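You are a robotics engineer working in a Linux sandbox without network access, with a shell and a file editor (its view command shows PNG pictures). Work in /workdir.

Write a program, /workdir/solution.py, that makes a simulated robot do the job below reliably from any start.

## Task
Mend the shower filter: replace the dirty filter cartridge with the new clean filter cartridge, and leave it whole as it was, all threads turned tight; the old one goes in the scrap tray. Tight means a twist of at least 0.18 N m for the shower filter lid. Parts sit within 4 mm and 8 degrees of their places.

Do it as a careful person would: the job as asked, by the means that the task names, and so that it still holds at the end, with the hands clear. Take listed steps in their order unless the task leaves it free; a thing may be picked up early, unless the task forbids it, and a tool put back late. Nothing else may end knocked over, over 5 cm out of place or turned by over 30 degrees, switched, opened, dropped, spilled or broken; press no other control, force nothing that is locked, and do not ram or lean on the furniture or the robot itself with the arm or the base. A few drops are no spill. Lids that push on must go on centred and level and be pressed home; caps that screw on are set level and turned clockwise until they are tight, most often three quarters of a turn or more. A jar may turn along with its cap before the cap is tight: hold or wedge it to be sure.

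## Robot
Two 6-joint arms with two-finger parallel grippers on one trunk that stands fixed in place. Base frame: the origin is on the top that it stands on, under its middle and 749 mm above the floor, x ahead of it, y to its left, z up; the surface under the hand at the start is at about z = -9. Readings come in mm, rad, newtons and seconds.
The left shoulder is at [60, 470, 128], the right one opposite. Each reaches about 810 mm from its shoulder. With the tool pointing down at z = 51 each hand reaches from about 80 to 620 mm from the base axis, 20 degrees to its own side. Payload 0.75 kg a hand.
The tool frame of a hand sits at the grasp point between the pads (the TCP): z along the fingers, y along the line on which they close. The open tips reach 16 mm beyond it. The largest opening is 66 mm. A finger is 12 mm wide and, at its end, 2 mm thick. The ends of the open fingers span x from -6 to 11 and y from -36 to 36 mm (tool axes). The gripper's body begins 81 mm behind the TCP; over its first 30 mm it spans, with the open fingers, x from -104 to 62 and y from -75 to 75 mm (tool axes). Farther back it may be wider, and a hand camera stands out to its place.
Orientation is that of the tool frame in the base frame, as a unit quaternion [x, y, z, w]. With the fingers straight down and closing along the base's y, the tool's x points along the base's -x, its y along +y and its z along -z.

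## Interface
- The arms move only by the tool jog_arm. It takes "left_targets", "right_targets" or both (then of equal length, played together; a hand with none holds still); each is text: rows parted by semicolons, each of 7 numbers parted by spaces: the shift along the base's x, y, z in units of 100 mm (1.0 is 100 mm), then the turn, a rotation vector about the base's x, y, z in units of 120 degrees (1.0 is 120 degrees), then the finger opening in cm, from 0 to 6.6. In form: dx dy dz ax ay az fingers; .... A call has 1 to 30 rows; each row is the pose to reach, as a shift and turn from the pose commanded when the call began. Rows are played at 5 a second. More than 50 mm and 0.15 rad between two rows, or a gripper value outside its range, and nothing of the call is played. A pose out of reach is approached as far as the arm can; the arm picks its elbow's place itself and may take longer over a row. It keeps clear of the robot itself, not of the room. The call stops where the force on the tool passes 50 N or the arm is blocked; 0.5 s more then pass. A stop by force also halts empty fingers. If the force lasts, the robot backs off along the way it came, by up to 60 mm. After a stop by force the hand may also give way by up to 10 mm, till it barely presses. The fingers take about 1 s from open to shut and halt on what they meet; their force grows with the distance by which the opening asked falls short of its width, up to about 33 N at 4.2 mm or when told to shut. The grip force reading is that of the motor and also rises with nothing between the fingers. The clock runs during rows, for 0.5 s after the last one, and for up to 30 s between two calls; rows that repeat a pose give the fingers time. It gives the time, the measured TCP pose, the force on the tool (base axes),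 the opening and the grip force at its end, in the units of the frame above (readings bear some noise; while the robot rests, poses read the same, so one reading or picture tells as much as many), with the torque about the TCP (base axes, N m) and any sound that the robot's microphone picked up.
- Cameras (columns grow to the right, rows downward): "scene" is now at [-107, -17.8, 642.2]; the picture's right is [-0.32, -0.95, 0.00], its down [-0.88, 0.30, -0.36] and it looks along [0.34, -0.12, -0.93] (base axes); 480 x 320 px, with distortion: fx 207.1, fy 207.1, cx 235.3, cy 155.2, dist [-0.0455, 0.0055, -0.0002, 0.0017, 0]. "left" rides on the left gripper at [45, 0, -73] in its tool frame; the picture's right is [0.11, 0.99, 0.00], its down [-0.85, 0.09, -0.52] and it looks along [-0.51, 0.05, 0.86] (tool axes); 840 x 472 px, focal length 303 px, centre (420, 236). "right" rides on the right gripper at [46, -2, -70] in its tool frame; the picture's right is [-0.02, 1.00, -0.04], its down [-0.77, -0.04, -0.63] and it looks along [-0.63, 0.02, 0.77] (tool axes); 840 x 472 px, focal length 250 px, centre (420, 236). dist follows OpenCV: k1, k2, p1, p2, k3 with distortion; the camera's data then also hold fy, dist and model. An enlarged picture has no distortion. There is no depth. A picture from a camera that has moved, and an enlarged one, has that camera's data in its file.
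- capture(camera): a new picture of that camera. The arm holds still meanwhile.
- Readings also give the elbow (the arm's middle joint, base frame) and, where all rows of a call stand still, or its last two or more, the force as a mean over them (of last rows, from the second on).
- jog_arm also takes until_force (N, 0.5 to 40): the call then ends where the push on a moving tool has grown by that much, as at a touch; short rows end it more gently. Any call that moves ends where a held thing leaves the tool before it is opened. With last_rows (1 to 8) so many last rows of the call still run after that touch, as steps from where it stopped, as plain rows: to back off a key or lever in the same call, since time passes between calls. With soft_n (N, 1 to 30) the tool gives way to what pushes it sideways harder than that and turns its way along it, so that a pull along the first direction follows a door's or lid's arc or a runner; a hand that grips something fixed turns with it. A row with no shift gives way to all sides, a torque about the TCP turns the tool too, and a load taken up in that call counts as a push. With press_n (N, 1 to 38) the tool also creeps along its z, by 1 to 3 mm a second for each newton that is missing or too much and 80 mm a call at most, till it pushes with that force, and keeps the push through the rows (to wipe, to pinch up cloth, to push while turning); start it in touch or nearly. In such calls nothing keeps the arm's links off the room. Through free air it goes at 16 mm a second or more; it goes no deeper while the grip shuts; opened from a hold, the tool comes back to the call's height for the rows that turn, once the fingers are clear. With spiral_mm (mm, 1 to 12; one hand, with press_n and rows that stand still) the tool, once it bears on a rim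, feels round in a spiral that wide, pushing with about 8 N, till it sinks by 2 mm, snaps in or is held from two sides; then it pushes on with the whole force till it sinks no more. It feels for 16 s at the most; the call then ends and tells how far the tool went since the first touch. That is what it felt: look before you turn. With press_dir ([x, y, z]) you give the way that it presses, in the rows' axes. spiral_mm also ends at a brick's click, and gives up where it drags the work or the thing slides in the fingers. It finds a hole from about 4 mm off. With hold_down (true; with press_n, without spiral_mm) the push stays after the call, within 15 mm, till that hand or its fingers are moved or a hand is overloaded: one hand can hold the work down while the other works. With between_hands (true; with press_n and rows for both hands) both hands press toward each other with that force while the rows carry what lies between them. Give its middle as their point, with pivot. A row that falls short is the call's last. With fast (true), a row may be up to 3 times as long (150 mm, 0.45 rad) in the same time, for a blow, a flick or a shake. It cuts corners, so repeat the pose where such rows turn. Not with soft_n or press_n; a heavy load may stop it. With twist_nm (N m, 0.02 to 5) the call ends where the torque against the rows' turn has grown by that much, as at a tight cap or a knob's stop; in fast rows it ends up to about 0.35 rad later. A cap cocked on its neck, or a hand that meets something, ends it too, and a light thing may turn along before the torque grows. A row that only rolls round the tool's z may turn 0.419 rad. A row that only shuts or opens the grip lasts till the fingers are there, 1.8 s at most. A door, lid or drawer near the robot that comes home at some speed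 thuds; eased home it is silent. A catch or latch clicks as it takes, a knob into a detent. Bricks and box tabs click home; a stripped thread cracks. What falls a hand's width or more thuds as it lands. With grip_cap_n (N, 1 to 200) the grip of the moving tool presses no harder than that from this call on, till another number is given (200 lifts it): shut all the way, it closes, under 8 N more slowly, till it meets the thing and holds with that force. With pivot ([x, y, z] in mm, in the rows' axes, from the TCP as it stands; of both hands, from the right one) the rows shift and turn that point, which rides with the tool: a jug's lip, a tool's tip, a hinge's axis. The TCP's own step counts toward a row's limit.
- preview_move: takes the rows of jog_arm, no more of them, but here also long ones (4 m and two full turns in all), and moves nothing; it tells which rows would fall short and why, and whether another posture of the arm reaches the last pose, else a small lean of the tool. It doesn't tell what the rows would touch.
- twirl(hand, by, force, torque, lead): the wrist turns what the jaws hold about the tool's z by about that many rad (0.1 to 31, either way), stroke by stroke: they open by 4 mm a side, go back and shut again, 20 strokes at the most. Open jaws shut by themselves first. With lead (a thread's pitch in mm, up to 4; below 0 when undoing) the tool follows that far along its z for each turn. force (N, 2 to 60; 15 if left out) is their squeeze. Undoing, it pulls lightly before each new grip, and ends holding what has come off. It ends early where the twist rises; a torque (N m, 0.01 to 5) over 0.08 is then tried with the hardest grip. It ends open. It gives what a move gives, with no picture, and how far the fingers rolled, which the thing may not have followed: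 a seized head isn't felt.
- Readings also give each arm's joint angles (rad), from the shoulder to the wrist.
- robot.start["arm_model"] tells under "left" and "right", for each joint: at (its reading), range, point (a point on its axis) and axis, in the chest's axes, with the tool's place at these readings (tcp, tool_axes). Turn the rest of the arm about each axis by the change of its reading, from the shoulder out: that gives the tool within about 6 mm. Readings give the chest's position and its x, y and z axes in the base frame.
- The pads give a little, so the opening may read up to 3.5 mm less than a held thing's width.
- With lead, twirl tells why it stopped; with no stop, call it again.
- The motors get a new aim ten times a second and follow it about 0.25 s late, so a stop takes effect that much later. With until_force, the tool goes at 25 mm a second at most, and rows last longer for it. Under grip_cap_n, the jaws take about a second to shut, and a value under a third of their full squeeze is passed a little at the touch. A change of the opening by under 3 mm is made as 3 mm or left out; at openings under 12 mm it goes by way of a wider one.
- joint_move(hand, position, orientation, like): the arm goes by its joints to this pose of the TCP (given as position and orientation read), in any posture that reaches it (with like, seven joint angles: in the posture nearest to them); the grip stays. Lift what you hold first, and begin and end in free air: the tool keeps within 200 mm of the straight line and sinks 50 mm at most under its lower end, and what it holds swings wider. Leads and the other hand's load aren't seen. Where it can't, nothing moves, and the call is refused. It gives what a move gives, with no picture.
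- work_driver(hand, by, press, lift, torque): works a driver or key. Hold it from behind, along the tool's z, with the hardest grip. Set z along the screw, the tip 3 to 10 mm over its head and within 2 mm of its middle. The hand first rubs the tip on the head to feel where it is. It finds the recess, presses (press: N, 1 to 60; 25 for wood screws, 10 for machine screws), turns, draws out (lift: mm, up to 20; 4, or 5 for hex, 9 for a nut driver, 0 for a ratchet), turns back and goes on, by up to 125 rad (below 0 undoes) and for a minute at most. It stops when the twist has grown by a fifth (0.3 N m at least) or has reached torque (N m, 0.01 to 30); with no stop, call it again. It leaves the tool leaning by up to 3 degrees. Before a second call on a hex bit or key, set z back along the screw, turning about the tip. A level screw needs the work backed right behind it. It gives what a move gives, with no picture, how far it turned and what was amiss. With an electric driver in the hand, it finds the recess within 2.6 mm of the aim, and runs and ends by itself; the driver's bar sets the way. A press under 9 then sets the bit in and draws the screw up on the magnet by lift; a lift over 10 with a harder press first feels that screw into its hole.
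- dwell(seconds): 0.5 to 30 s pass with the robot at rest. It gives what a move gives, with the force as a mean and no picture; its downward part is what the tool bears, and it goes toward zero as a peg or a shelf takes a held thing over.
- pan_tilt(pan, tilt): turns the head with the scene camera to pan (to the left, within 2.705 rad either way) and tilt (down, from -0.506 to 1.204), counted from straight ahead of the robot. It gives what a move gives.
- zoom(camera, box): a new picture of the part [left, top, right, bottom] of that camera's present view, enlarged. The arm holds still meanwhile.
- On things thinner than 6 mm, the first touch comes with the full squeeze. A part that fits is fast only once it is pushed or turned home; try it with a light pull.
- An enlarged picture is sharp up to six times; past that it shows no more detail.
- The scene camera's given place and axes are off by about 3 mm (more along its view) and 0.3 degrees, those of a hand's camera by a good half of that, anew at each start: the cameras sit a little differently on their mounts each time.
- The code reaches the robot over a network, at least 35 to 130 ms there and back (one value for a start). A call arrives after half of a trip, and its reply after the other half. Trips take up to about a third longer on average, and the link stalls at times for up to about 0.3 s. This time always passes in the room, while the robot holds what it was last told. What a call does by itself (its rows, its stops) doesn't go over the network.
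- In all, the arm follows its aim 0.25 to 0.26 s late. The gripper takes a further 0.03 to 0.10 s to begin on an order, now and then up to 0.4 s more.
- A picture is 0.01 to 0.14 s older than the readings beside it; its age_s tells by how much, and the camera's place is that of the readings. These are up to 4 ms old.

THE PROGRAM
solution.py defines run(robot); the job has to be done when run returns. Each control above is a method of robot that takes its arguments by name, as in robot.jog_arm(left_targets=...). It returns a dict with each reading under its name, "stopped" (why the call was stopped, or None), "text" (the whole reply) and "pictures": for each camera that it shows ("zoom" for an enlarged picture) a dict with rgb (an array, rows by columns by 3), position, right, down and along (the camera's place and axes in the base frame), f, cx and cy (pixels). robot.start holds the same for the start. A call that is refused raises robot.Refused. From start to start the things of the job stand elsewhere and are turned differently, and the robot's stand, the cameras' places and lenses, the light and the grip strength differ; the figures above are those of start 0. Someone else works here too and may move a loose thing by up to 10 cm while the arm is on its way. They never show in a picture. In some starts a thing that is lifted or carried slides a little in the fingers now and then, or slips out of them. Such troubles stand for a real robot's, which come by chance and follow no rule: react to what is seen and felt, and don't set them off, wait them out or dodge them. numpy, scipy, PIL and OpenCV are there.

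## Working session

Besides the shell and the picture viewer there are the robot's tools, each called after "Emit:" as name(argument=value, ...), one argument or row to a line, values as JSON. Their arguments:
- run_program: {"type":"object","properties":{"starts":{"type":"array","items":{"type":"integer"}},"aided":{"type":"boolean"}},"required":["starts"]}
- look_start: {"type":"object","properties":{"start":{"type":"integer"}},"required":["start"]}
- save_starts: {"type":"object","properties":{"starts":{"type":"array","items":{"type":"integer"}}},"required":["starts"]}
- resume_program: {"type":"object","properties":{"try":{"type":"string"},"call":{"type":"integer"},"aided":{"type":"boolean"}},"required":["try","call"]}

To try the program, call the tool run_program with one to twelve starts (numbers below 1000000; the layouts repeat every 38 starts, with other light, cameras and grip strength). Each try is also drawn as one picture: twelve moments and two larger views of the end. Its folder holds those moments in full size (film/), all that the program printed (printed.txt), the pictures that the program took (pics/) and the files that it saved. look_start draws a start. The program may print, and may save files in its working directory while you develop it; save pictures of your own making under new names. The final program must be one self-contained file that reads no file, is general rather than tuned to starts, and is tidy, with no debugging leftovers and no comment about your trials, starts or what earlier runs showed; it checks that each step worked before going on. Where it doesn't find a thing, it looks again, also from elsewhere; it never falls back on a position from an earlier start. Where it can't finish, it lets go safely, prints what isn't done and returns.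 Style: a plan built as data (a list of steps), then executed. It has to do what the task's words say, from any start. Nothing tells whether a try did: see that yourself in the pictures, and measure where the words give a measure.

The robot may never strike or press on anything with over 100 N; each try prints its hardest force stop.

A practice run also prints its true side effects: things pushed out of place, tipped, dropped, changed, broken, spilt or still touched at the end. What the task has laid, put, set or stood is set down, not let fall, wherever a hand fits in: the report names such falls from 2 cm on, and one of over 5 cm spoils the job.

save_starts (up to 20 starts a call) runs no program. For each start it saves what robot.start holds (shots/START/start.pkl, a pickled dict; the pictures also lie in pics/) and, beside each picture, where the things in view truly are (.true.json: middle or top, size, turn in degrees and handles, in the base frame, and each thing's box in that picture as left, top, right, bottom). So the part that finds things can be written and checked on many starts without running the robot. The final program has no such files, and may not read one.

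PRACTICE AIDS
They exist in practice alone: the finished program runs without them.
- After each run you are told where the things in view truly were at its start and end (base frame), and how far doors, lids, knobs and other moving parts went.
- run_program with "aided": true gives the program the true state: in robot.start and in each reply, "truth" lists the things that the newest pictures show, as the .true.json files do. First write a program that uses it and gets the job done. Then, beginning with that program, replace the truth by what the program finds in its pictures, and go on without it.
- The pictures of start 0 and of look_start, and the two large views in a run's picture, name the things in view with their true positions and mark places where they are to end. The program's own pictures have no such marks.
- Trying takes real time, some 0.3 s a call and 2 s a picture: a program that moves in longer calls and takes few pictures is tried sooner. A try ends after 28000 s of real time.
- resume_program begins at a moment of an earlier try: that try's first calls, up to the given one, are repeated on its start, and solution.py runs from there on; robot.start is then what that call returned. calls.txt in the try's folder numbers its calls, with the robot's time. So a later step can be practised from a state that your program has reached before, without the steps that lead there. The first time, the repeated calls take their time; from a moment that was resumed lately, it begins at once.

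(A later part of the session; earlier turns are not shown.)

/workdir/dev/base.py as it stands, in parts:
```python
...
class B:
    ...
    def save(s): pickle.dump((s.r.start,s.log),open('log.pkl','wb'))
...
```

Emit:
run_program(
  starts=[2036,2037,2038,2039,2040,2041,2042,2043,2044,2045,2046,2047],
)

```text
start 2036: the program ran to its end; ended at 481 s after 397 calls; force stops 0; side effects: none; picture: runs/072_start2036/film.png
truly, at the start (base frame, mm): shower filter housing middle [121.0, -156.0, 37.0], turned -100.0 degrees; clean filter cartridge middle [171.0, -300.0, 45.0], turned 57.0 degrees; shower filter lid middle [121.0, -156.0, 97.0], turned -15.0 degrees; scrap tray top [130.0, 196.0, 3.0], turned -89.0 degrees; leaflet middle [419.0, -70.0, 139.0], turned -92.0 degrees
truly, at the end (base frame, mm): shower filter housing middle [123.0, -161.0, 37.0], turned -94.0 degrees; clean filter cartridge middle [124.0, -161.0, 58.0], turned 130.0 degrees; shower filter lid middle [123.0, -161.0, 96.0], turned 122.0 degrees; dirty filter cartridge middle [134.0, 186.0, 49.0], turned -30.0 degrees; scrap tray top [131.0, 197.0, 3.0], turned -89.0 degrees; scrap tray middle [131.0, 197.0, 15.0], turned -89.0 degrees; leaflet middle [419.0, -70.0, 139.0], turned -92.0 degrees
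Done: the dirty cartridge is in the tray, the clean one is in the filter, and the lid is tight at 0.43 N m.

start 2037: the program ran to its end; ended at 509 s after 430 calls; force stops 0; side effects: none; picture: runs/072_start2037/film.png
truly, at the start (base frame, mm): shower filter housing middle [287.0, 54.0, 31.0], turned 51.0 degrees; clean filter cartridge middle [189.0, 47.0, 40.0], turned -105.0 degrees; shower filter lid middle [287.0, 54.0, 96.0], turned -180.0 degrees; dirty filter cartridge middle [287.0, 54.0, 54.0], turned 51.0 degrees; scrap tray top [144.0, -163.0, -6.0], turned 78.0 degrees; scrap tray middle [144.0, -163.0, 5.0], turned 78.0 degrees
truly, at the end (base frame, mm): shower filter housing middle [289.0, 59.0, 31.0], turned 52.0 degrees; clean filter cartridge middle [289.0, 59.0, 54.0], turned -91.0 degrees; shower filter lid middle [289.0, 59.0, 96.0], turned -96.0 degrees; dirty filter cartridge middle [147.0, -162.0, 44.0], turned 17.0 degrees; scrap tray top [145.0, -162.0, -6.0], turned 78.0 degrees; scrap tray middle [145.0, -162.0, 5.0], turned 78.0 degrees
While trying to set the lid level on its thread: something has been moved.
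Done: the dirty cartridge is in the tray, the clean one is in the filter, and the lid is tight at 0.40 N m.

start 2038: the program ran to its end; ended at 690 s after 587 calls; force stops 0; side effects: none; picture: runs/072_start2038/film.png
truly, at the start (base frame, mm): shower filter housing middle [80.0, 67.0, 31.0], turned 85.0 degrees; clean filter cartridge middle [312.0, 125.0, 39.0], turned 10.0 degrees; shower filter lid middle [80.0, 67.0, 92.0], turned 85.0 degrees; scrap tray top [150.0, -122.0, -4.0], turned -6.0 degrees; scrap tray middle [150.0, -122.0, 6.0], turned -6.0 degrees
truly, at the end (base frame, mm): shower filter housing middle [86.0, 63.0, 31.0], turned 86.0 degrees; clean filter cartridge middle [86.0, 63.0, 53.0], turned 79.0 degrees; shower filter lid middle [86.0, 63.0, 92.0], turned -126.0 degrees; dirty filter cartridge middle [147.0, -122.0, 43.0], turned 95.0 degrees; scrap tray top [150.0, -121.0, -4.0], turned -6.0 degrees
Done: the dirty cartridge is in the tray, the clean one is in the filter, and the lid is tight at 0.39 N m.

start 2039: the program ran to its end; ended at 462 s after 376 calls; force stops 0; side effects: none; picture: runs/072_start2039/film.png
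truly, at the start (base frame, mm): shower filter housing middle [117.0, -181.0, 39.0], turned -170.0 degrees; clean filter cartridge middle [152.0, -98.0, 47.0], turned 3.0 degrees; shower filter lid middle [117.0, -181.0, 102.0], turned -69.0 degrees; scrap tray top [142.0, 149.0, 3.0], turned -84.0 degrees; leaflet middle [426.0, -101.0, 142.0], turned -78.0 degrees
truly, at the end (base frame, mm): shower filter housing middle [117.0, -185.0, 39.0], turned -169.0 degrees; clean filter cartridge middle [117.0, -184.0, 61.0], turned 13.0 degrees; shower filter lid middle [117.0, -185.0, 101.0], turned -145.0 degrees; dirty filter cartridge middle [142.0, 153.0, 51.0], turned -81.0 degrees; scrap tray top [142.0, 149.0, 3.0], turned -84.0 degrees; leaflet middle [426.0, -101.0, 142.0], turned -78.0 degrees; scrap tray middle [142.0, 149.0, 14.0], turned -84.0 degrees
Done: the dirty cartridge is in the tray, the clean one is in the filter, and the lid is tight at 0.38 N m.

start 2040: the program ran to its end; ended at 443 s after 371 calls; force stops 0; side effects: none; picture: runs/072_start2040/film.png
truly, at the start (base frame, mm): shower filter housing middle [215.0, -162.0, 33.0], turned -170.0 degrees; clean filter cartridge middle [165.0, 37.0, 41.0], turned -2.0 degrees; shower filter lid middle [215.0, -162.0, 95.0], turned -170.0 degrees; dirty filter cartridge middle [215.0, -162.0, 55.0], turned -170.0 degrees; scrap tray top [82.0, 272.0, -2.0], turned -79.0 degrees; leaflet middle [458.0, 58.0, 135.0], turned -89.0 degrees; scrap tray middle [82.0, 272.0, 9.0], turned -79.0 degrees
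truly, at the end (base frame, mm): shower filter housing middle [216.0, -165.0, 33.0], turned -170.0 degrees; clean filter cartridge middle [217.0, -165.0, 55.0], turned -9.0 degrees; shower filter lid middle [216.0, -165.0, 95.0], turned 100.0 degrees; dirty filter cartridge middle [74.0, 278.0, 45.0], turned 73.0 degrees; scrap tray top [82.0, 272.0, -2.0], turned -79.0 degrees; scrap tray middle [82.0, 272.0, 9.0], turned -79.0 degrees; leaflet middle [458.0, 58.0, 135.0], turned -89.0 degrees
Done: the dirty cartridge is in the tray, the clean one is in the filter, and the lid is tight at 0.33 N m.

start 2041: the program ran to its end; ended at 544 s after 450 calls; force stops 0; side effects: none; picture: runs/072_start2041/film.png
truly, at the start (base frame, mm): shower filter housing middle [84.0, 72.0, 31.0], turned -41.0 degrees; clean filter cartridge middle [109.0, -40.0, 39.0], turned -82.0 degrees; shower filter lid middle [84.0, 72.0, 89.0], turned -41.0 degrees; scrap tray top [41.0, 251.0, -1.0], turned -75.0 degrees
truly, at the end (base frame, mm): shower filter housing middle [83.0, 72.0, 31.0], turned -41.0 degrees; clean filter cartridge middle [83.0, 71.0, 52.0], turned -161.0 degrees; shower filter lid middle [83.0, 72.0, 89.0], turned 104.0 degrees; dirty filter cartridge middle [33.0, 236.0, 43.0], turned -175.0 degrees; scrap tray middle [40.0, 250.0, 11.0], turned -75.0 degrees; leaflet middle [342.0, 26.0, 120.0], turned -91.0 degrees
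Done: the dirty cartridge is in the tray, the clean one is in the filter, and the lid is tight at 0.38 N m.

start 2042: the program ran to its end; ended at 598 s after 488 calls; force stops 0; side effects: none; picture: runs/072_start2042/film.png
truly, at the start (base frame, mm): shower filter housing middle [42.0, 98.0, 34.0], turned 127.0 degrees; clean filter cartridge middle [124.0, 0.0, 43.0], turned 148.0 degrees; shower filter lid middle [42.0, 98.0, 95.0], turned -53.0 degrees; scrap tray top [49.0, -159.0, 1.0], turned 88.0 degrees
truly, at the end (base frame, mm): shower filter housing middle [42.0, 99.0, 34.0], turned 126.0 degrees; clean filter cartridge middle [42.0, 99.0, 56.0], turned 126.0 degrees; shower filter lid middle [42.0, 99.0, 94.0], turned -37.0 degrees; dirty filter cartridge middle [46.0, -158.0, 47.0], turned 132.0 degrees
While trying to unscrew the lid and stand it aside: there is no way to put the lid down as it is held.
Done: the dirty cartridge is in the tray, the clean one is in the filter, and the lid is tight at 0.38 N m.

start 2043: the program ran to its end; ended at 433 s after 363 calls; force stops 0; side effects: none; picture: runs/072_start2043/film.png
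truly, at the start (base frame, mm): shower filter housing middle [113.0, 106.0, 31.0], turned 120.0 degrees; clean filter cartridge middle [134.0, 230.0, 40.0], turned -53.0 degrees; shower filter lid middle [113.0, 106.0, 98.0], turned 114.0 degrees; scrap tray top [93.0, -166.0, -5.0], turned 78.0 degrees
truly, at the end (base frame, mm): shower filter housing middle [114.0, 109.0, 31.0], turned 118.0 degrees; clean filter cartridge middle [114.0, 108.0, 54.0], turned 38.0 degrees; shower filter lid middle [114.0, 109.0, 96.0], turned -56.0 degrees; dirty filter cartridge middle [94.0, -163.0, 44.0], turned 52.0 degrees; scrap tray middle [93.0, -166.0, 6.0], turned 78.0 degrees
Done: the dirty cartridge is in the tray, the clean one is in the filter, and the lid is tight at 0.49 N m.

start 2044: the program ran to its end; ended at 462 s after 373 calls; force stops 0; side effects: none; picture: runs/072_start2044/film.png
truly, at the start (base frame, mm): shower filter housing middle [168.0, 85.0, 34.0], turned 92.0 degrees; clean filter cartridge middle [89.0, 123.0, 43.0], turned 8.0 degrees; shower filter lid middle [168.0, 85.0, 100.0], turned 92.0 degrees; dirty filter cartridge middle [168.0, 85.0, 58.0], turned 92.0 degrees; scrap tray top [107.0, -151.0, -3.0], turned 107.0 degrees; scrap tray middle [107.0, -151.0, 7.0], turned 107.0 degrees
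truly, at the end (base frame, mm): shower filter housing middle [171.0, 94.0, 34.0], turned 90.0 degrees; clean filter cartridge middle [171.0, 93.0, 58.0], turned 19.0 degrees; shower filter lid middle [171.0, 94.0, 100.0], turned -61.0 degrees; dirty filter cartridge middle [97.0, -135.0, 47.0], turned 78.0 degrees; scrap tray middle [107.0, -151.0, 7.0], turned 107.0 degrees
Done: the dirty cartridge is in the tray, the clean one is in the filter, and the lid is tight at 0.38 N m.

start 2045: the program ran to its end; ended at 494 s after 405 calls; force stops 0; side effects: none; picture: runs/072_start2045/film.png
truly, at the start (base frame, mm): shower filter housing middle [111.0, 95.0, 36.0], turned 94.0 degrees; clean filter cartridge middle [28.0, 173.0, 45.0], turned -82.0 degrees; shower filter lid middle [111.0, 95.0, 103.0], turned -28.0 degrees; scrap tray top [128.0, -118.0, 0.0], turned 93.0 degrees
truly, at the end (base frame, mm): shower filter housing middle [113.0, 103.0, 36.0], turned 95.0 degrees; clean filter cartridge middle [112.0, 102.0, 60.0], turned -47.0 degrees; shower filter lid middle [113.0, 103.0, 102.0], turned -36.0 degrees; dirty filter cartridge middle [129.0, -120.0, 49.0], turned 80.0 degrees; scrap tray top [128.0, -118.0, 0.0], turned 93.0 degrees
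While trying to unscrew the lid and stand it aside: the left arm was held up: stopped (left hand): the held thing left the tool; the commanded pose is now the measured one.
While trying to unscrew the lid and stand it aside: the lid has left the fingers.
Done: the dirty cartridge is in the tray, the clean one is in the filter, and the lid is tight at 0.37 N m.

start 2046: the program ran to its end; ended at 498 s after 394 calls; force stops 0; side effects: none; picture: runs/072_start2046/film.png
truly, at the start (base frame, mm): shower filter housing middle [194.0, -55.0, 30.0], turned -30.0 degrees; clean filter cartridge middle [99.0, -64.0, 38.0], turned 34.0 degrees; shower filter lid middle [194.0, -55.0, 91.0], turned 146.0 degrees; dirty filter cartridge middle [194.0, -55.0, 52.0], turned -30.0 degrees; scrap tray top [51.0, 183.0, -4.0], turned 110.0 degrees; leaflet middle [439.0, 107.0, 115.0], turned -92.0 degrees; scrap tray middle [51.0, 183.0, 6.0], turned 110.0 degrees
truly, at the end (base frame, mm): shower filter housing middle [190.0, -61.0, 30.0], turned -32.0 degrees; clean filter cartridge middle [190.0, -60.0, 52.0], turned 1.0 degrees; shower filter lid middle [190.0, -61.0, 91.0], turned -145.0 degrees; dirty filter cartridge middle [57.0, 185.0, 42.0], turned -46.0 degrees; scrap tray top [51.0, 182.0, -4.0], turned 110.0 degrees; leaflet middle [439.0, 107.0, 115.0], turned -92.0 degrees
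Done: the dirty cartridge is in the tray, the clean one is in the filter, and the lid is tight at 0.60 N m.

start 2047: the program ran to its end; ended at 450 s after 363 calls; force stops 0; side effects: none; picture: runs/072_start2047/film.png
truly, at the start (base frame, mm): shower filter housing middle [143.0, 54.0, 34.0], turned 53.0 degrees; clean filter cartridge middle [100.0, 198.0, 43.0], turned -178.0 degrees; shower filter lid middle [143.0, 54.0, 102.0], turned -160.0 degrees; dirty filter cartridge middle [143.0, 54.0, 59.0], turned 53.0 degrees; scrap tray top [47.0, -173.0, -4.0], turned 89.0 degrees; scrap tray middle [47.0, -173.0, 8.0], turned 89.0 degrees
truly, at the end (base frame, mm): shower filter housing middle [142.0, 59.0, 34.0], turned 55.0 degrees; clean filter cartridge middle [142.0, 59.0, 59.0], turned -173.0 degrees; shower filter lid middle [142.0, 59.0, 102.0], turned 99.0 degrees; dirty filter cartridge middle [44.0, -174.0, 48.0], turned 66.0 degrees
Done: the dirty cartridge is in the tray, the clean one is in the filter, and the lid is tight at 0.42 N m.
```

```bash
cd /workdir && python3 - <<'E'
from PIL import Image
W=Image.new('RGB',(1280,1200))
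for i,s in enumerate((2042,2045)):
    W.paste(Image.open(f'runs/072_start{s}/film.png').crop((0,0,1280,600)),(0,600*i))
W.save('/tmp/m.png')
E
```

```text
(no output)
```

View /tmp/m.png

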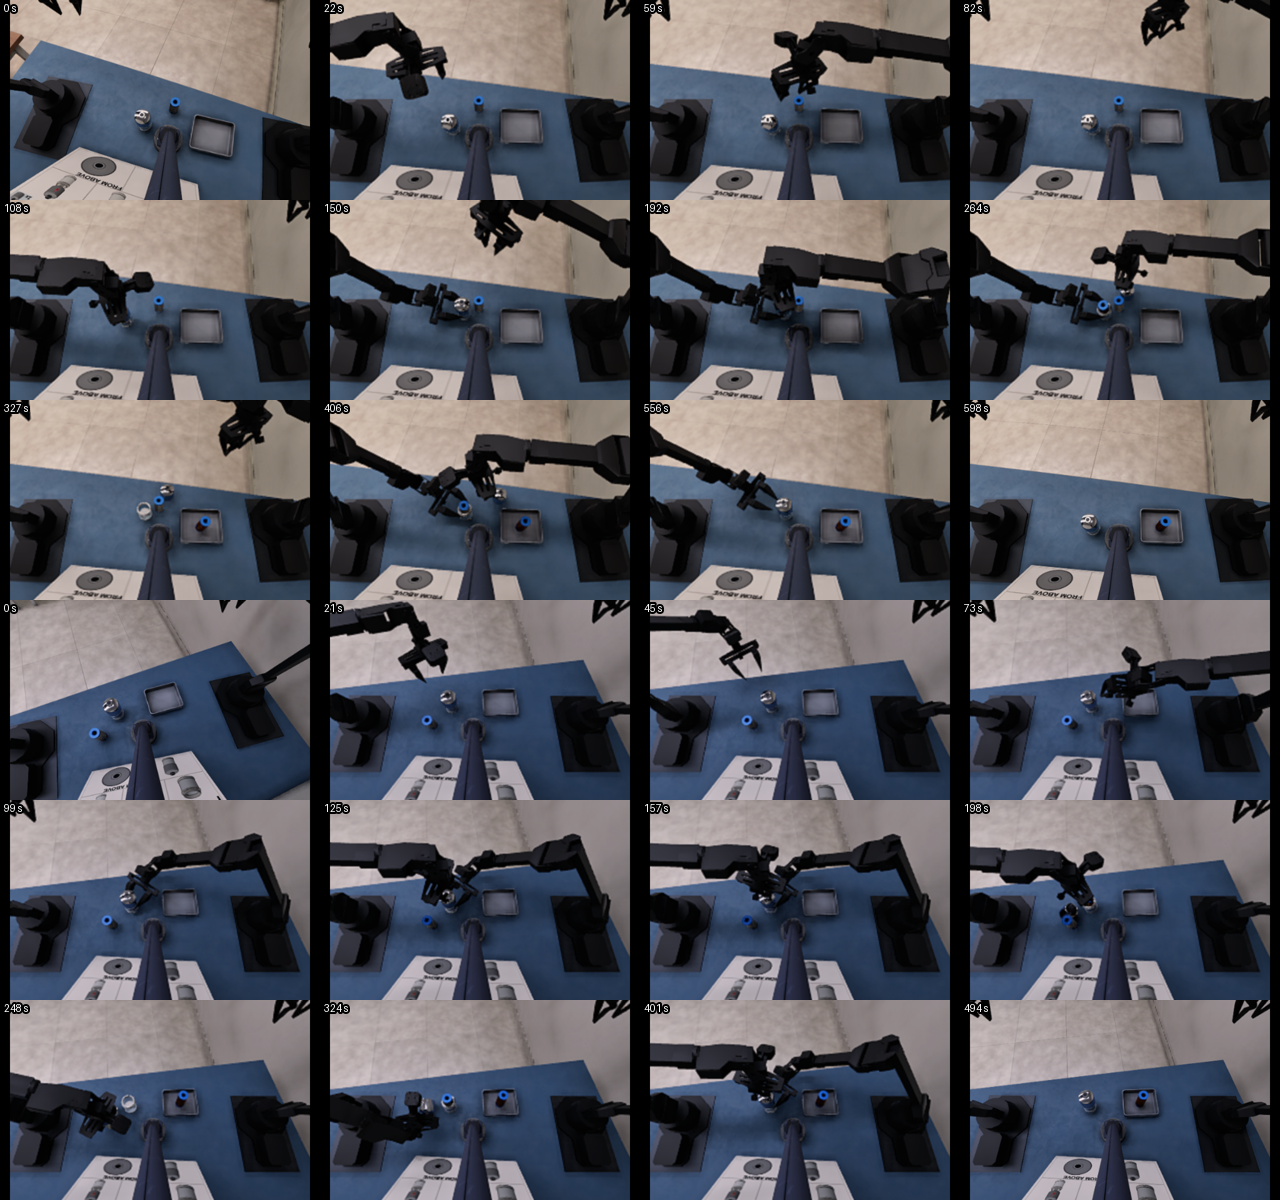

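Emit:
run_program(
  starts=[2048,2049,2050,2051,2052,2053,2054,2055,2056,2057,2058,2059],
)

```text
start 2048: the program ran to its end; ended at 477 s after 398 calls; force stops 0; side effects: none; picture: runs/073_start2048/film.png
truly, at the start (base frame, mm): shower filter housing middle [64.0, 187.0, 38.0], turned 126.0 degrees; clean filter cartridge middle [203.0, 55.0, 46.0], turned 79.0 degrees; shower filter lid middle [64.0, 187.0, 101.0], turned -73.0 degrees; scrap tray top [0.0, -178.0, 2.0], turned 90.0 degrees
truly, at the end (base frame, mm): shower filter housing middle [64.0, 192.0, 38.0], turned 126.0 degrees; clean filter cartridge middle [64.0, 192.0, 60.0], turned 86.0 degrees; shower filter lid middle [64.0, 192.0, 100.0], turned -57.0 degrees; dirty filter cartridge middle [-1.0, -164.0, 50.0], turned 156.0 degrees
Done: the dirty cartridge is in the tray, the clean one is in the filter, and the lid is tight at 0.41 N m.

start 2049: the program ran to its end; ended at 597 s after 530 calls; force stops 0; side effects: none; picture: runs/073_start2049/film.png
truly, at the start (base frame, mm): shower filter housing middle [101.0, -2.0, 36.0], turned 46.0 degrees; clean filter cartridge middle [248.0, 82.0, 45.0], turned -85.0 degrees; shower filter lid middle [101.0, -2.0, 99.0], turned 98.0 degrees; scrap tray top [77.0, -259.0, 1.0], turned 80.0 degrees; scrap tray middle [77.0, -259.0, 11.0], turned 80.0 degrees
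truly, at the end (base frame, mm): shower filter housing middle [103.0, 0.0, 36.0], turned 45.0 degrees; clean filter cartridge middle [103.0, -1.0, 59.0], turned -45.0 degrees; shower filter lid middle [103.0, 0.0, 99.0], turned 61.0 degrees; dirty filter cartridge middle [89.0, -246.0, 49.0], turned -137.0 degrees; scrap tray top [77.0, -259.0, 1.0], turned 80.0 degrees; scrap tray middle [77.0, -259.0, 11.0], turned 80.0 degrees
Done: the dirty cartridge is in the tray, the clean one is in the filter, and the lid is tight at 0.51 N m.

start 2050: the program ran to its end; ended at 572 s after 461 calls; force stops 0; side effects: none; picture: runs/073_start2050/film.png
truly, at the start (base frame, mm): shower filter housing middle [126.0, -4.0, 37.0], turned -144.0 degrees; clean filter cartridge middle [10.0, -106.0, 46.0], turned 72.0 degrees; shower filter lid middle [126.0, -4.0, 99.0], turned 68.0 degrees; scrap tray top [122.0, 194.0, 4.0], turned -95.0 degrees; leaflet middle [363.0, -88.0, 122.0], turned -79.0 degrees; scrap tray middle [122.0, 194.0, 14.0], turned -95.0 degrees
truly, at the end (base frame, mm): shower filter housing middle [127.0, 1.0, 37.0], turned -143.0 degrees; clean filter cartridge middle [127.0, 2.0, 59.0], turned -82.0 degrees; shower filter lid middle [127.0, 1.0, 97.0], turned -146.0 degrees; dirty filter cartridge middle [126.0, 197.0, 49.0], turned -139.0 degrees; scrap tray top [122.0, 194.0, 4.0], turned -95.0 degrees; leaflet middle [363.0, -88.0, 122.0], turned -79.0 degrees; scrap tray middle [122.0, 194.0, 14.0], turned -95.0 degrees
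While trying to set the lid level on its thread: something has been moved.
Done: the dirty cartridge is in the tray, the clean one is in the filter, and the lid is tight at 0.55 N m.

start 2051: the program ran to its end; ended at 561 s after 440 calls; force stops 0; side effects: none; picture: runs/073_start2051/film.png
truly, at the start (base frame, mm): shower filter housing middle [86.0, 81.0, 32.0], turned -10.0 degrees; clean filter cartridge middle [159.0, -116.0, 40.0], turned 111.0 degrees; shower filter lid middle [86.0, 81.0, 95.0], turned -142.0 degrees; scrap tray top [143.0, 273.0, -3.0], turned -80.0 degrees; scrap tray middle [143.0, 273.0, 8.0], turned -80.0 degrees
truly, at the end (base frame, mm): shower filter housing middle [86.0, 82.0, 32.0], turned -8.0 degrees; clean filter cartridge middle [86.0, 81.0, 54.0], turned 125.0 degrees; shower filter lid middle [86.0, 82.0, 94.0], turned -23.0 degrees; dirty filter cartridge middle [152.0, 257.0, 44.0], turned -134.0 degrees; scrap tray top [143.0, 273.0, -3.0], turned -80.0 degrees; scrap tray middle [143.0, 273.0, 8.0], turned -80.0 degrees
Done: the dirty cartridge is in the tray, the clean one is in the filter, and the lid is tight at 0.39 N m.

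start 2052: the program ran to its end; ended at 467 s after 381 calls; force stops 0; side effects: none; picture: runs/073_start2052/film.png
truly, at the start (base frame, mm): shower filter housing middle [200.0, -145.0, 27.0], turned -102.0 degrees; clean filter cartridge middle [92.0, -26.0, 35.0], turned -13.0 degrees; shower filter lid middle [200.0, -145.0, 87.0], turned -151.0 degrees; dirty filter cartridge middle [200.0, -145.0, 48.0], turned -102.0 degrees; scrap tray top [68.0, -215.0, -5.0], turned 13.0 degrees; leaflet middle [427.0, -119.0, 133.0], turned -60.0 degrees; scrap tray middle [68.0, -215.0, 6.0], turned 13.0 degrees
truly, at the end (base frame, mm): shower filter housing middle [196.0, -151.0, 27.0], turned -104.0 degrees; clean filter cartridge middle [196.0, -151.0, 48.0], turned -74.0 degrees; shower filter lid middle [196.0, -151.0, 86.0], turned 157.0 degrees; dirty filter cartridge middle [76.0, -201.0, 39.0], turned -83.0 degrees; scrap tray top [69.0, -212.0, -5.0], turned 13.0 degrees; leaflet middle [427.0, -119.0, 133.0], turned -60.0 degrees; scrap tray middle [69.0, -212.0, 6.0], turned 13.0 degrees
Done: the dirty cartridge is in the tray, the clean one is in the filter, and the lid is tight at 0.40 N m.

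start 2053: the program ran to its end; ended at 460 s after 386 calls; force stops 0; side effects: none; picture: runs/073_start2053/film.png
truly, at the start (base frame, mm): shower filter housing middle [200.0, 39.0, 41.0], turned 75.0 degrees; clean filter cartridge middle [222.0, 189.0, 50.0], turned 126.0 degrees; shower filter lid middle [200.0, 39.0, 108.0], turned -173.0 degrees; dirty filter cartridge middle [200.0, 39.0, 65.0], turned 75.0 degrees; scrap tray top [88.0, -157.0, 3.0], turned 80.0 degrees; scrap tray middle [88.0, -157.0, 13.0], turned 80.0 degrees
truly, at the end (base frame, mm): shower filter housing middle [203.0, 43.0, 41.0], turned 76.0 degrees; clean filter cartridge middle [203.0, 42.0, 65.0], turned 114.0 degrees; shower filter lid middle [203.0, 43.0, 108.0], turned -86.0 degrees; dirty filter cartridge middle [91.0, -159.0, 54.0], turned 86.0 degrees; scrap tray top [88.0, -157.0, 3.0], turned 80.0 degrees; scrap tray middle [88.0, -157.0, 13.0], turned 80.0 degrees
Done: the dirty cartridge is in the tray, the clean one is in the filter, and the lid is tight at 0.50 N m.

start 2054: the program ran to its end; ended at 488 s after 407 calls; force stops 0; side effects: none; picture: runs/073_start2054/film.png
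truly, at the start (base frame, mm): shower filter housing middle [113.0, 176.0, 33.0], turned 115.0 degrees; clean filter cartridge middle [167.0, 35.0, 42.0], turned 172.0 degrees; shower filter lid middle [113.0, 176.0, 99.0], turned -14.0 degrees; scrap tray top [50.0, -160.0, -4.0], turned 87.0 degrees
truly, at the end (base frame, mm): shower filter housing middle [113.0, 182.0, 33.0], turned 117.0 degrees; clean filter cartridge middle [113.0, 181.0, 57.0], turned 129.0 degrees; shower filter lid middle [113.0, 182.0, 98.0], turned -88.0 degrees; dirty filter cartridge middle [68.0, -165.0, 46.0], turned 168.0 degrees; scrap tray top [50.0, -160.0, -4.0], turned 87.0 degrees
Done: the dirty cartridge is in the tray, the clean one is in the filter, and the lid is tight at 0.43 N m.

start 2055: the program ran to its end; ended at 428 s after 356 calls; force stops 0; side effects: none; picture: runs/073_start2055/film.png
truly, at the start (base frame, mm): shower filter housing middle [257.0, -142.0, 35.0], turned -94.0 degrees; clean filter cartridge middle [167.0, -198.0, 44.0], turned -93.0 degrees; shower filter lid middle [257.0, -142.0, 96.0], turned -94.0 degrees; dirty filter cartridge middle [257.0, -142.0, 57.0], turned -94.0 degrees; scrap tray top [101.0, 179.0, 1.0], turned -88.0 degrees; leaflet middle [524.0, -117.0, 130.0], turned -82.0 degrees; scrap tray middle [101.0, 179.0, 12.0], turned -88.0 degrees
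truly, at the end (base frame, mm): shower filter housing middle [255.0, -149.0, 35.0], turned -92.0 degrees; clean filter cartridge middle [256.0, -148.0, 57.0], turned -99.0 degrees; shower filter lid middle [255.0, -149.0, 96.0], turned -161.0 degrees; dirty filter cartridge middle [108.0, 179.0, 48.0], turned -46.0 degrees; scrap tray top [101.0, 180.0, 1.0], turned -88.0 degrees; leaflet middle [524.0, -117.0, 130.0], turned -82.0 degrees; scrap tray middle [101.0, 180.0, 12.0], turned -88.0 degrees
Done: the dirty cartridge is in the tray, the clean one is in the filter, and the lid is tight at 0.36 N m.

start 2056: the program ran to its end; ended at 483 s after 385 calls; force stops 0; side effects: none; picture: runs/073_start2056/film.png
truly, at the start (base frame, mm): shower filter housing middle [94.0, -129.0, 34.0], turned -60.0 degrees; clean filter cartridge middle [200.0, 126.0, 42.0], turned 70.0 degrees; shower filter lid middle [94.0, -129.0, 97.0], turned 1.0 degrees; scrap tray top [22.0, 218.0, -2.0], turned -67.0 degrees; leaflet middle [373.0, 163.0, 131.0], turned -62.0 degrees; scrap tray middle [22.0, 218.0, 9.0], turned -67.0 degrees
truly, at the end (base frame, mm): shower filter housing middle [94.0, -129.0, 34.0], turned -60.0 degrees; clean filter cartridge middle [94.0, -129.0, 57.0], turned 78.0 degrees; shower filter lid middle [94.0, -129.0, 97.0], turned 129.0 degrees; dirty filter cartridge middle [14.0, 215.0, 46.0], turned -173.0 degrees; leaflet middle [373.0, 163.0, 131.0], turned -62.0 degrees
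Done: the dirty cartridge is in the tray, the clean one is in the filter, and the lid is tight at 0.39 N m.

start 2057: the program ran to its end; ended at 702 s after 576 calls; force stops 0; side effects: none; picture: runs/073_start2057/film.png
truly, at the start (base frame, mm): shower filter housing middle [90.0, 54.0, 29.0], turned -107.0 degrees; clean filter cartridge middle [184.0, -16.0, 37.0], turned -68.0 degrees; shower filter lid middle [90.0, 54.0, 87.0], turned -107.0 degrees; scrap tray top [105.0, 168.0, -3.0], turned 1.0 degrees; leaflet middle [405.0, 94.0, 133.0], turned -89.0 degrees
truly, at the end (base frame, mm): shower filter housing middle [93.0, 57.0, 29.0], turned -109.0 degrees; clean filter cartridge middle [93.0, 57.0, 50.0], turned -21.0 degrees; shower filter lid middle [93.0, 57.0, 87.0], turned 44.0 degrees; dirty filter cartridge middle [104.0, 170.0, 41.0], turned -107.0 degrees; scrap tray top [105.0, 168.0, -3.0], turned 1.0 degrees; leaflet middle [405.0, 94.0, 133.0], turned -89.0 degrees; scrap tray middle [105.0, 168.0, 9.0], turned 1.0 degrees
Done: the dirty cartridge is in the tray, the clean one is in the filter, and the lid is tight at 0.58 N m.

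start 2058: the program ran to its end; ended at 573 s after 483 calls; force stops 0; side effects: none; picture: runs/073_start2058/film.png
truly, at the start (base frame, mm): shower filter housing middle [106.0, -87.0, 38.0], turned -133.0 degrees; clean filter cartridge middle [134.0, -290.0, 47.0], turned -90.0 degrees; shower filter lid middle [106.0, -87.0, 104.0], turned -133.0 degrees; scrap tray top [124.0, 207.0, 1.0], turned -87.0 degrees; scrap tray middle [124.0, 207.0, 13.0], turned -87.0 degrees
truly, at the end (base frame, mm): shower filter housing middle [103.0, -84.0, 38.0], turned -139.0 degrees; clean filter cartridge middle [103.0, -84.0, 62.0], turned 22.0 degrees; shower filter lid middle [103.0, -84.0, 104.0], turned 13.0 degrees; dirty filter cartridge middle [123.0, 207.0, 52.0], turned 130.0 degrees; scrap tray top [124.0, 207.0, 1.0], turned -87.0 degrees; scrap tray middle [124.0, 207.0, 13.0], turned -87.0 degrees; leaflet middle [458.0, 79.0, 126.0], turned -85.0 degrees
Done: the dirty cartridge is in the tray, the clean one is in the filter, and the lid is tight at 0.50 N m.

start 2059: the program ran to its end; ended at 463 s after 399 calls; force stops 0; side effects: none; picture: runs/073_start2059/film.png
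truly, at the start (base frame, mm): shower filter housing middle [97.0, -77.0, 32.0], turned -101.0 degrees; clean filter cartridge middle [250.0, 147.0, 40.0], turned 43.0 degrees; shower filter lid middle [97.0, -77.0, 95.0], turned 150.0 degrees; scrap tray top [96.0, 206.0, -3.0], turned 68.0 degrees; leaflet middle [443.0, 212.0, 135.0], turned -87.0 degrees; scrap tray middle [96.0, 206.0, 9.0], turned 68.0 degrees
truly, at the end (base frame, mm): shower filter housing middle [98.0, -81.0, 32.0], turned -103.0 degrees; clean filter cartridge middle [98.0, -81.0, 54.0], turned 38.0 degrees; shower filter lid middle [98.0, -81.0, 94.0], turned 68.0 degrees; dirty filter cartridge middle [97.0, 208.0, 44.0], turned 158.0 degrees; scrap tray top [96.0, 206.0, -3.0], turned 68.0 degrees; leaflet middle [443.0, 212.0, 135.0], turned -87.0 degrees; scrap tray middle [96.0, 206.0, 9.0], turned 68.0 degrees
Done: the dirty cartridge is in the tray, the clean one is in the filter, and the lid is tight at 0.49 N m.
```

Emit:
run_program(
  starts=[2060,2061,2062,2063,2064,2065,2066],
)

```text
start 2060: the program ran to its end; ended at 456 s after 366 calls; force stops 0; side effects: none; picture: runs/074_start2060/film.png
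truly, at the start (base frame, mm): shower filter housing middle [199.0, -115.0, 31.0], turned -141.0 degrees; clean filter cartridge middle [107.0, -126.0, 39.0], turned -108.0 degrees; shower filter lid middle [199.0, -115.0, 90.0], turned 30.0 degrees; dirty filter cartridge middle [199.0, -115.0, 52.0], turned -141.0 degrees; scrap tray top [48.0, 158.0, -2.0], turned -90.0 degrees; leaflet middle [422.0, -151.0, 122.0], turned -87.0 degrees; scrap tray middle [48.0, 158.0, 10.0], turned -90.0 degrees
truly, at the end (base frame, mm): shower filter housing middle [195.0, -122.0, 31.0], turned -141.0 degrees; clean filter cartridge middle [194.0, -123.0, 52.0], turned -122.0 degrees; shower filter lid middle [195.0, -122.0, 89.0], turned 108.0 degrees; dirty filter cartridge middle [48.0, 164.0, 43.0], turned -74.0 degrees; scrap tray top [48.0, 161.0, -2.0], turned -90.0 degrees; leaflet middle [422.0, -151.0, 122.0], turned -87.0 degrees
Done: the dirty cartridge is in the tray, the clean one is in the filter, and the lid is tight at 0.48 N m.

start 2061: the program ran to its end; ended at 515 s after 418 calls; force stops 0; side effects: none; picture: runs/074_start2061/film.png
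truly, at the start (base frame, mm): shower filter housing middle [111.0, 0.0, 37.0], turned 105.0 degrees; clean filter cartridge middle [201.0, 188.0, 45.0], turned -126.0 degrees; shower filter lid middle [111.0, 0.0, 98.0], turned 105.0 degrees; scrap tray top [158.0, -169.0, 3.0], turned -161.0 degrees; scrap tray middle [158.0, -169.0, 14.0], turned -161.0 degrees
truly, at the end (base frame, mm): shower filter housing middle [115.0, -9.0, 37.0], turned 104.0 degrees; clean filter cartridge middle [116.0, -9.0, 59.0], turned -106.0 degrees; shower filter lid middle [115.0, -9.0, 98.0], turned -71.0 degrees; dirty filter cartridge middle [155.0, -171.0, 49.0], turned 93.0 degrees; scrap tray top [158.0, -169.0, 3.0], turned -161.0 degrees; scrap tray middle [158.0, -169.0, 14.0], turned -161.0 degrees
Done: the dirty cartridge is in the tray, the clean one is in the filter, and the lid is tight at 0.36 N m.

start 2062: the program ran to its end; ended at 513 s after 391 calls; force stops 0; side effects: none; picture: runs/074_start2062/film.png
truly, at the start (base frame, mm): shower filter housing middle [211.0, -149.0, 32.0], turned -53.0 degrees; clean filter cartridge middle [107.0, -132.0, 40.0], turned -49.0 degrees; shower filter lid middle [211.0, -149.0, 92.0], turned -53.0 degrees; dirty filter cartridge middle [211.0, -149.0, 54.0], turned -53.0 degrees; scrap tray top [141.0, 72.0, -3.0], turned -74.0 degrees; leaflet middle [452.0, -67.0, 125.0], turned -93.0 degrees
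truly, at the end (base frame, mm): shower filter housing middle [214.0, -156.0, 32.0], turned -55.0 degrees; clean filter cartridge middle [213.0, -156.0, 54.0], turned -68.0 degrees; shower filter lid middle [214.0, -156.0, 92.0], turned 8.0 degrees; dirty filter cartridge middle [143.0, 71.0, 44.0], turned -33.0 degrees; scrap tray top [141.0, 72.0, -3.0], turned -74.0 degrees; leaflet middle [452.0, -67.0, 125.0], turned -93.0 degrees
Done: the dirty cartridge is in the tray, the clean one is in the filter, and the lid is tight at 0.36 N m.

start 2063: the program ran to its end; ended at 428 s after 341 calls; force stops 0; side effects: none; picture: runs/074_start2063/film.png
truly, at the start (base frame, mm): shower filter housing middle [162.0, 78.0, 36.0], turned 176.0 degrees; clean filter cartridge middle [181.0, -47.0, 44.0], turned -13.0 degrees; shower filter lid middle [162.0, 78.0, 100.0], turned -27.0 degrees; scrap tray top [212.0, -170.0, 0.0], turned 106.0 degrees; scrap tray middle [212.0, -170.0, 11.0], turned 106.0 degrees
truly, at the end (base frame, mm): shower filter housing middle [165.0, 85.0, 36.0], turned 177.0 degrees; clean filter cartridge middle [166.0, 85.0, 58.0], turned -6.0 degrees; shower filter lid middle [165.0, 85.0, 99.0], turned -37.0 degrees; dirty filter cartridge middle [216.0, -169.0, 48.0], turned 160.0 degrees; scrap tray top [212.0, -170.0, 0.0], turned 106.0 degrees; scrap tray middle [212.0, -170.0, 11.0], turned 106.0 degrees
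Done: the dirty cartridge is in the tray, the clean one is in the filter, and the lid is tight at 0.33 N m.

start 2064: the program ran to its end; ended at 585 s after 450 calls; force stops 0; side effects: none; picture: runs/074_start2064/film.png
truly, at the start (base frame, mm): shower filter housing middle [132.0, 137.0, 32.0], turned 74.0 degrees; clean filter cartridge middle [238.0, 145.0, 41.0], turned -79.0 degrees; shower filter lid middle [132.0, 137.0, 96.0], turned 74.0 degrees; scrap tray top [189.0, -146.0, -4.0], turned 88.0 degrees; scrap tray middle [189.0, -146.0, 6.0], turned 88.0 degrees
truly, at the end (base frame, mm): shower filter housing middle [130.0, 143.0, 32.0], turned 75.0 degrees; clean filter cartridge middle [130.0, 142.0, 55.0], turned -98.0 degrees; shower filter lid middle [130.0, 143.0, 96.0], turned 180.0 degrees; dirty filter cartridge middle [189.0, -149.0, 45.0], turned 135.0 degrees; scrap tray top [188.0, -146.0, -4.0], turned 88.0 degrees; scrap tray middle [188.0, -146.0, 6.0], turned 88.0 degrees
Done: the dirty cartridge is in the tray, the clean one is in the filter, and the lid is tight at 0.39 N m.

start 2065: the program ran to its end; ended at 496 s after 382 calls; force stops 0; side effects: none; picture: runs/074_start2065/film.png
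truly, at the start (base frame, mm): shower filter housing middle [212.0, -108.0, 37.0], turned -97.0 degrees; clean filter cartridge middle [163.0, -201.0, 46.0], turned -118.0 degrees; shower filter lid middle [212.0, -108.0, 104.0], turned -97.0 degrees; dirty filter cartridge middle [212.0, -108.0, 61.0], turned -97.0 degrees; scrap tray top [97.0, 134.0, -1.0], turned -91.0 degrees; leaflet middle [453.0, 26.0, 122.0], turned -82.0 degrees
truly, at the end (base frame, mm): shower filter housing middle [216.0, -114.0, 37.0], turned -98.0 degrees; clean filter cartridge middle [216.0, -113.0, 61.0], turned -122.0 degrees; shower filter lid middle [216.0, -114.0, 104.0], turned 156.0 degrees; dirty filter cartridge middle [87.0, 121.0, 50.0], turned -76.0 degrees
Done: the dirty cartridge is in the tray, the clean one is in the filter, and the lid is tight at 0.43 N m.

start 2066: the program ran to its end; ended at 470 s after 363 calls; force stops 0; side effects: none; picture: runs/074_start2066/film.png
truly, at the start (base frame, mm): shower filter housing middle [109.0, 112.0, 37.0], turned 113.0 degrees; clean filter cartridge middle [115.0, 254.0, 45.0], turned 7.0 degrees; shower filter lid middle [109.0, 112.0, 101.0], turned 59.0 degrees; scrap tray top [217.0, -151.0, 2.0], turned 110.0 degrees; scrap tray middle [217.0, -151.0, 12.0], turned 110.0 degrees
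truly, at the end (base frame, mm): shower filter housing middle [111.0, 118.0, 37.0], turned 111.0 degrees; clean filter cartridge middle [111.0, 119.0, 59.0], turned -120.0 degrees; shower filter lid middle [111.0, 118.0, 99.0], turned -1.0 degrees; dirty filter cartridge middle [213.0, -153.0, 49.0], turned 89.0 degrees; scrap tray top [217.0, -151.0, 2.0], turned 110.0 degrees; scrap tray middle [217.0, -151.0, 12.0], turned 110.0 degrees
Done: the dirty cartridge is in the tray, the clean one is in the filter, and the lid is tight at 0.37 N m.
```

Emit:
run_program(
  starts=[2067,2068,2069,2070,2071,2072,2073],
)

```text
start 2067: the program ran to its end; ended at 500 s after 378 calls; force stops 0; side effects: none; picture: runs/075_start2067/film.png
truly, at the start (base frame, mm): shower filter housing middle [189.0, 134.0, 40.0], turned -20.0 degrees; clean filter cartridge middle [175.0, -201.0, 49.0], turned -113.0 degrees; shower filter lid middle [189.0, 134.0, 107.0], turned -20.0 degrees; dirty filter cartridge middle [189.0, 134.0, 64.0], turned -20.0 degrees; scrap tray top [96.0, 239.0, 2.0], turned -84.0 degrees; leaflet middle [443.0, 133.0, 121.0], turned -84.0 degrees; scrap tray middle [96.0, 239.0, 14.0], turned -84.0 degrees
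truly, at the end (base frame, mm): shower filter housing middle [185.0, 140.0, 40.0], turned -21.0 degrees; clean filter cartridge middle [185.0, 140.0, 64.0], turned -38.0 degrees; shower filter lid middle [185.0, 140.0, 107.0], turned 164.0 degrees; dirty filter cartridge middle [102.0, 241.0, 53.0], turned 110.0 degrees; scrap tray top [97.0, 237.0, 2.0], turned -84.0 degrees; leaflet middle [443.0, 133.0, 121.0], turned -84.0 degrees; scrap tray middle [97.0, 237.0, 14.0], turned -84.0 degrees
Done: the dirty cartridge is in the tray, the clean one is in the filter, and the lid is tight at 0.57 N m.

start 2068: the program ran to its end; ended at 615 s after 460 calls; force stops 0; side effects: none; picture: runs/075_start2068/film.png
truly, at the start (base frame, mm): shower filter housing middle [157.0, -68.0, 39.0], turned -55.0 degrees; clean filter cartridge middle [68.0, -184.0, 48.0], turned 63.0 degrees; shower filter lid middle [157.0, -68.0, 104.0], turned -84.0 degrees; scrap tray top [95.0, 175.0, 3.0], turned -99.0 degrees; leaflet middle [342.0, -44.0, 134.0], turned -91.0 degrees; scrap tray middle [95.0, 175.0, 14.0], turned -99.0 degrees
truly, at the end (base frame, mm): shower filter housing middle [157.0, -76.0, 39.0], turned -59.0 degrees; clean filter cartridge middle [157.0, -76.0, 62.0], turned 51.0 degrees; shower filter lid middle [157.0, -76.0, 102.0], turned 145.0 degrees; dirty filter cartridge middle [95.0, 178.0, 52.0], turned -141.0 degrees; scrap tray top [95.0, 174.0, 3.0], turned -99.0 degrees; scrap tray middle [95.0, 174.0, 14.0], turned -99.0 degrees; leaflet middle [342.0, -44.0, 134.0], turned -91.0 degrees
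While trying to set the lid level on its thread: the lid is not where it was.
Done: the dirty cartridge is in the tray, the clean one is in the filter, and the lid is tight at 0.37 N m.

start 2069: the program ran to its end; ended at 448 s after 354 calls; force stops 0; side effects: none; picture: runs/075_start2069/film.png
truly, at the start (base frame, mm): shower filter housing middle [164.0, 42.0, 35.0], turned 59.0 degrees; clean filter cartridge middle [23.0, 136.0, 43.0], turned -86.0 degrees; shower filter lid middle [164.0, 42.0, 94.0], turned -125.0 degrees; dirty filter cartridge middle [164.0, 42.0, 56.0], turned 59.0 degrees; scrap tray top [113.0, -204.0, 2.0], turned 88.0 degrees; scrap tray middle [113.0, -204.0, 12.0], turned 88.0 degrees
truly, at the end (base frame, mm): shower filter housing middle [164.0, 34.0, 35.0], turned 58.0 degrees; clean filter cartridge middle [164.0, 33.0, 56.0], turned -106.0 degrees; shower filter lid middle [164.0, 34.0, 93.0], turned 152.0 degrees; dirty filter cartridge middle [135.0, -206.0, 47.0], turned 75.0 degrees; scrap tray top [113.0, -204.0, 2.0], turned 88.0 degrees; scrap tray middle [113.0, -204.0, 12.0], turned 88.0 degrees
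Done: the dirty cartridge is in the tray, the clean one is in the filter, and the lid is tight at 0.52 N m.

start 2070: the program ran to its end; ended at 554 s after 434 calls; force stops 0; side effects: none; picture: runs/075_start2070/film.png
truly, at the start (base frame, mm): shower filter housing middle [8.0, 162.0, 31.0], turned 135.0 degrees; clean filter cartridge middle [0.0, 321.0, 40.0], turned -19.0 degrees; shower filter lid middle [8.0, 162.0, 95.0], turned -176.0 degrees; scrap tray top [135.0, -98.0, -3.0], turned 105.0 degrees
truly, at the end (base frame, mm): shower filter housing middle [11.0, 167.0, 31.0], turned 136.0 degrees; clean filter cartridge middle [10.0, 166.0, 54.0], turned 62.0 degrees; shower filter lid middle [11.0, 167.0, 93.0], turned -138.0 degrees; dirty filter cartridge middle [147.0, -86.0, 44.0], turned 12.0 degrees; scrap tray top [135.0, -98.0, -3.0], turned 105.0 degrees
While trying to unscrew the lid and stand it aside: there is no way to put the lid down as it is held.
Done: the dirty cartridge is in the tray, the clean one is in the filter, and the lid is tight at 0.42 N m.

start 2071: the program ran to its end; ended at 518 s after 404 calls; force stops 0; side effects: none; picture: runs/075_start2071/film.png
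truly, at the start (base frame, mm): shower filter housing middle [9.0, 100.0, 36.0], turned 115.0 degrees; clean filter cartridge middle [260.0, 86.0, 44.0], turned -143.0 degrees; shower filter lid middle [9.0, 100.0, 97.0], turned -44.0 degrees; scrap tray top [133.0, -102.0, 2.0], turned 90.0 degrees
truly, at the end (base frame, mm): shower filter housing middle [8.0, 100.0, 36.0], turned 113.0 degrees; clean filter cartridge middle [8.0, 100.0, 57.0], turned -169.0 degrees; shower filter lid middle [8.0, 100.0, 96.0], turned -35.0 degrees; dirty filter cartridge middle [136.0, -102.0, 48.0], turned 120.0 degrees; scrap tray top [133.0, -102.0, 2.0], turned 90.0 degrees
Done: the dirty cartridge is in the tray, the clean one is in the filter, and the lid is tight at 0.34 N m.

start 2072: the program ran to its end; ended at 463 s after 367 calls; force stops 0; side effects: none; picture: runs/075_start2072/film.png
truly, at the start (base frame, mm): shower filter housing middle [112.0, 130.0, 36.0], turned 100.0 degrees; clean filter cartridge middle [86.0, 222.0, 45.0], turned 82.0 degrees; shower filter lid middle [112.0, 130.0, 99.0], turned -86.0 degrees; scrap tray top [66.0, -168.0, 2.0], turned 103.0 degrees
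truly, at the end (base frame, mm): shower filter housing middle [113.0, 134.0, 36.0], turned 99.0 degrees; clean filter cartridge middle [112.0, 134.0, 58.0], turned -175.0 degrees; shower filter lid middle [113.0, 134.0, 98.0], turned 137.0 degrees; dirty filter cartridge middle [67.0, -172.0, 49.0], turned 32.0 degrees; scrap tray top [66.0, -168.0, 2.0], turned 103.0 degrees
Done: the dirty cartridge is in the tray, the clean one is in the filter, and the lid is tight at 0.50 N m.

start 2073: the program ran to its end; ended at 518 s after 403 calls; force stops 0; side effects: none; picture: runs/075_start2073/film.png
truly, at the start (base frame, mm): shower filter housing middle [209.0, 3.0, 38.0], turned 78.0 degrees; clean filter cartridge middle [84.0, 59.0, 47.0], turned 177.0 degrees; shower filter lid middle [209.0, 3.0, 105.0], turned 78.0 degrees; dirty filter cartridge middle [209.0, 3.0, 63.0], turned 78.0 degrees; scrap tray top [30.0, -251.0, 0.0], turned 90.0 degrees; scrap tray middle [30.0, -251.0, 11.0], turned 90.0 degrees
truly, at the end (base frame, mm): shower filter housing middle [209.0, 10.0, 38.0], turned 79.0 degrees; clean filter cartridge middle [209.0, 10.0, 63.0], turned -143.0 degrees; shower filter lid middle [209.0, 10.0, 105.0], turned 146.0 degrees; dirty filter cartridge middle [35.0, -233.0, 51.0], turned -39.0 degrees; scrap tray middle [30.0, -251.0, 11.0], turned 90.0 degrees
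Done: the dirty cartridge is in the tray, the clean one is in the filter, and the lid is tight at 0.40 N m.
```

```bash
cd /workdir && grep -l "no way to put" runs/0[4-7]*/printed.txt runs/0[4-7]*/out.txt; python3 - <<'E'
from PIL import Image, ImageDraw
import glob
ds=sorted(glob.glob('runs/07[45]_*'))
W=Image.new('RGB',(1500,600))
for i,d in enumerate(ds):
    im=Image.open(sorted(glob.glob(d+'/film/*.png'))[-1]).convert('RGB'); w,h=im.size
    im=im.crop((w*.2,h*.22,w*.8,h*.82)).resize((300,200),Image.LANCZOS); ImageDraw.Draw(im).text((3,3),d[-4:],fill='yellow')
    W.paste(im,(i%5*300,i//5*200))
W.save('/tmp/m.png')
E
```

```text
runs/053_start1016/printed.txt
runs/060_start2016/printed.txt
runs/072_start2042/printed.txt
runs/075_start2070/printed.txt
runs/042_start28/out.txt
runs/050_start12/out.txt
runs/051_start20/out.txt
runs/055_start1016/out.txt
runs/056_start1016/out.txt
runs/057_start1016/out.txt
runs/059_start2004/out.txt
runs/063_start2004/out.txt
runs/063_start2005/out.txt
runs/064_start2003/out.txt
```

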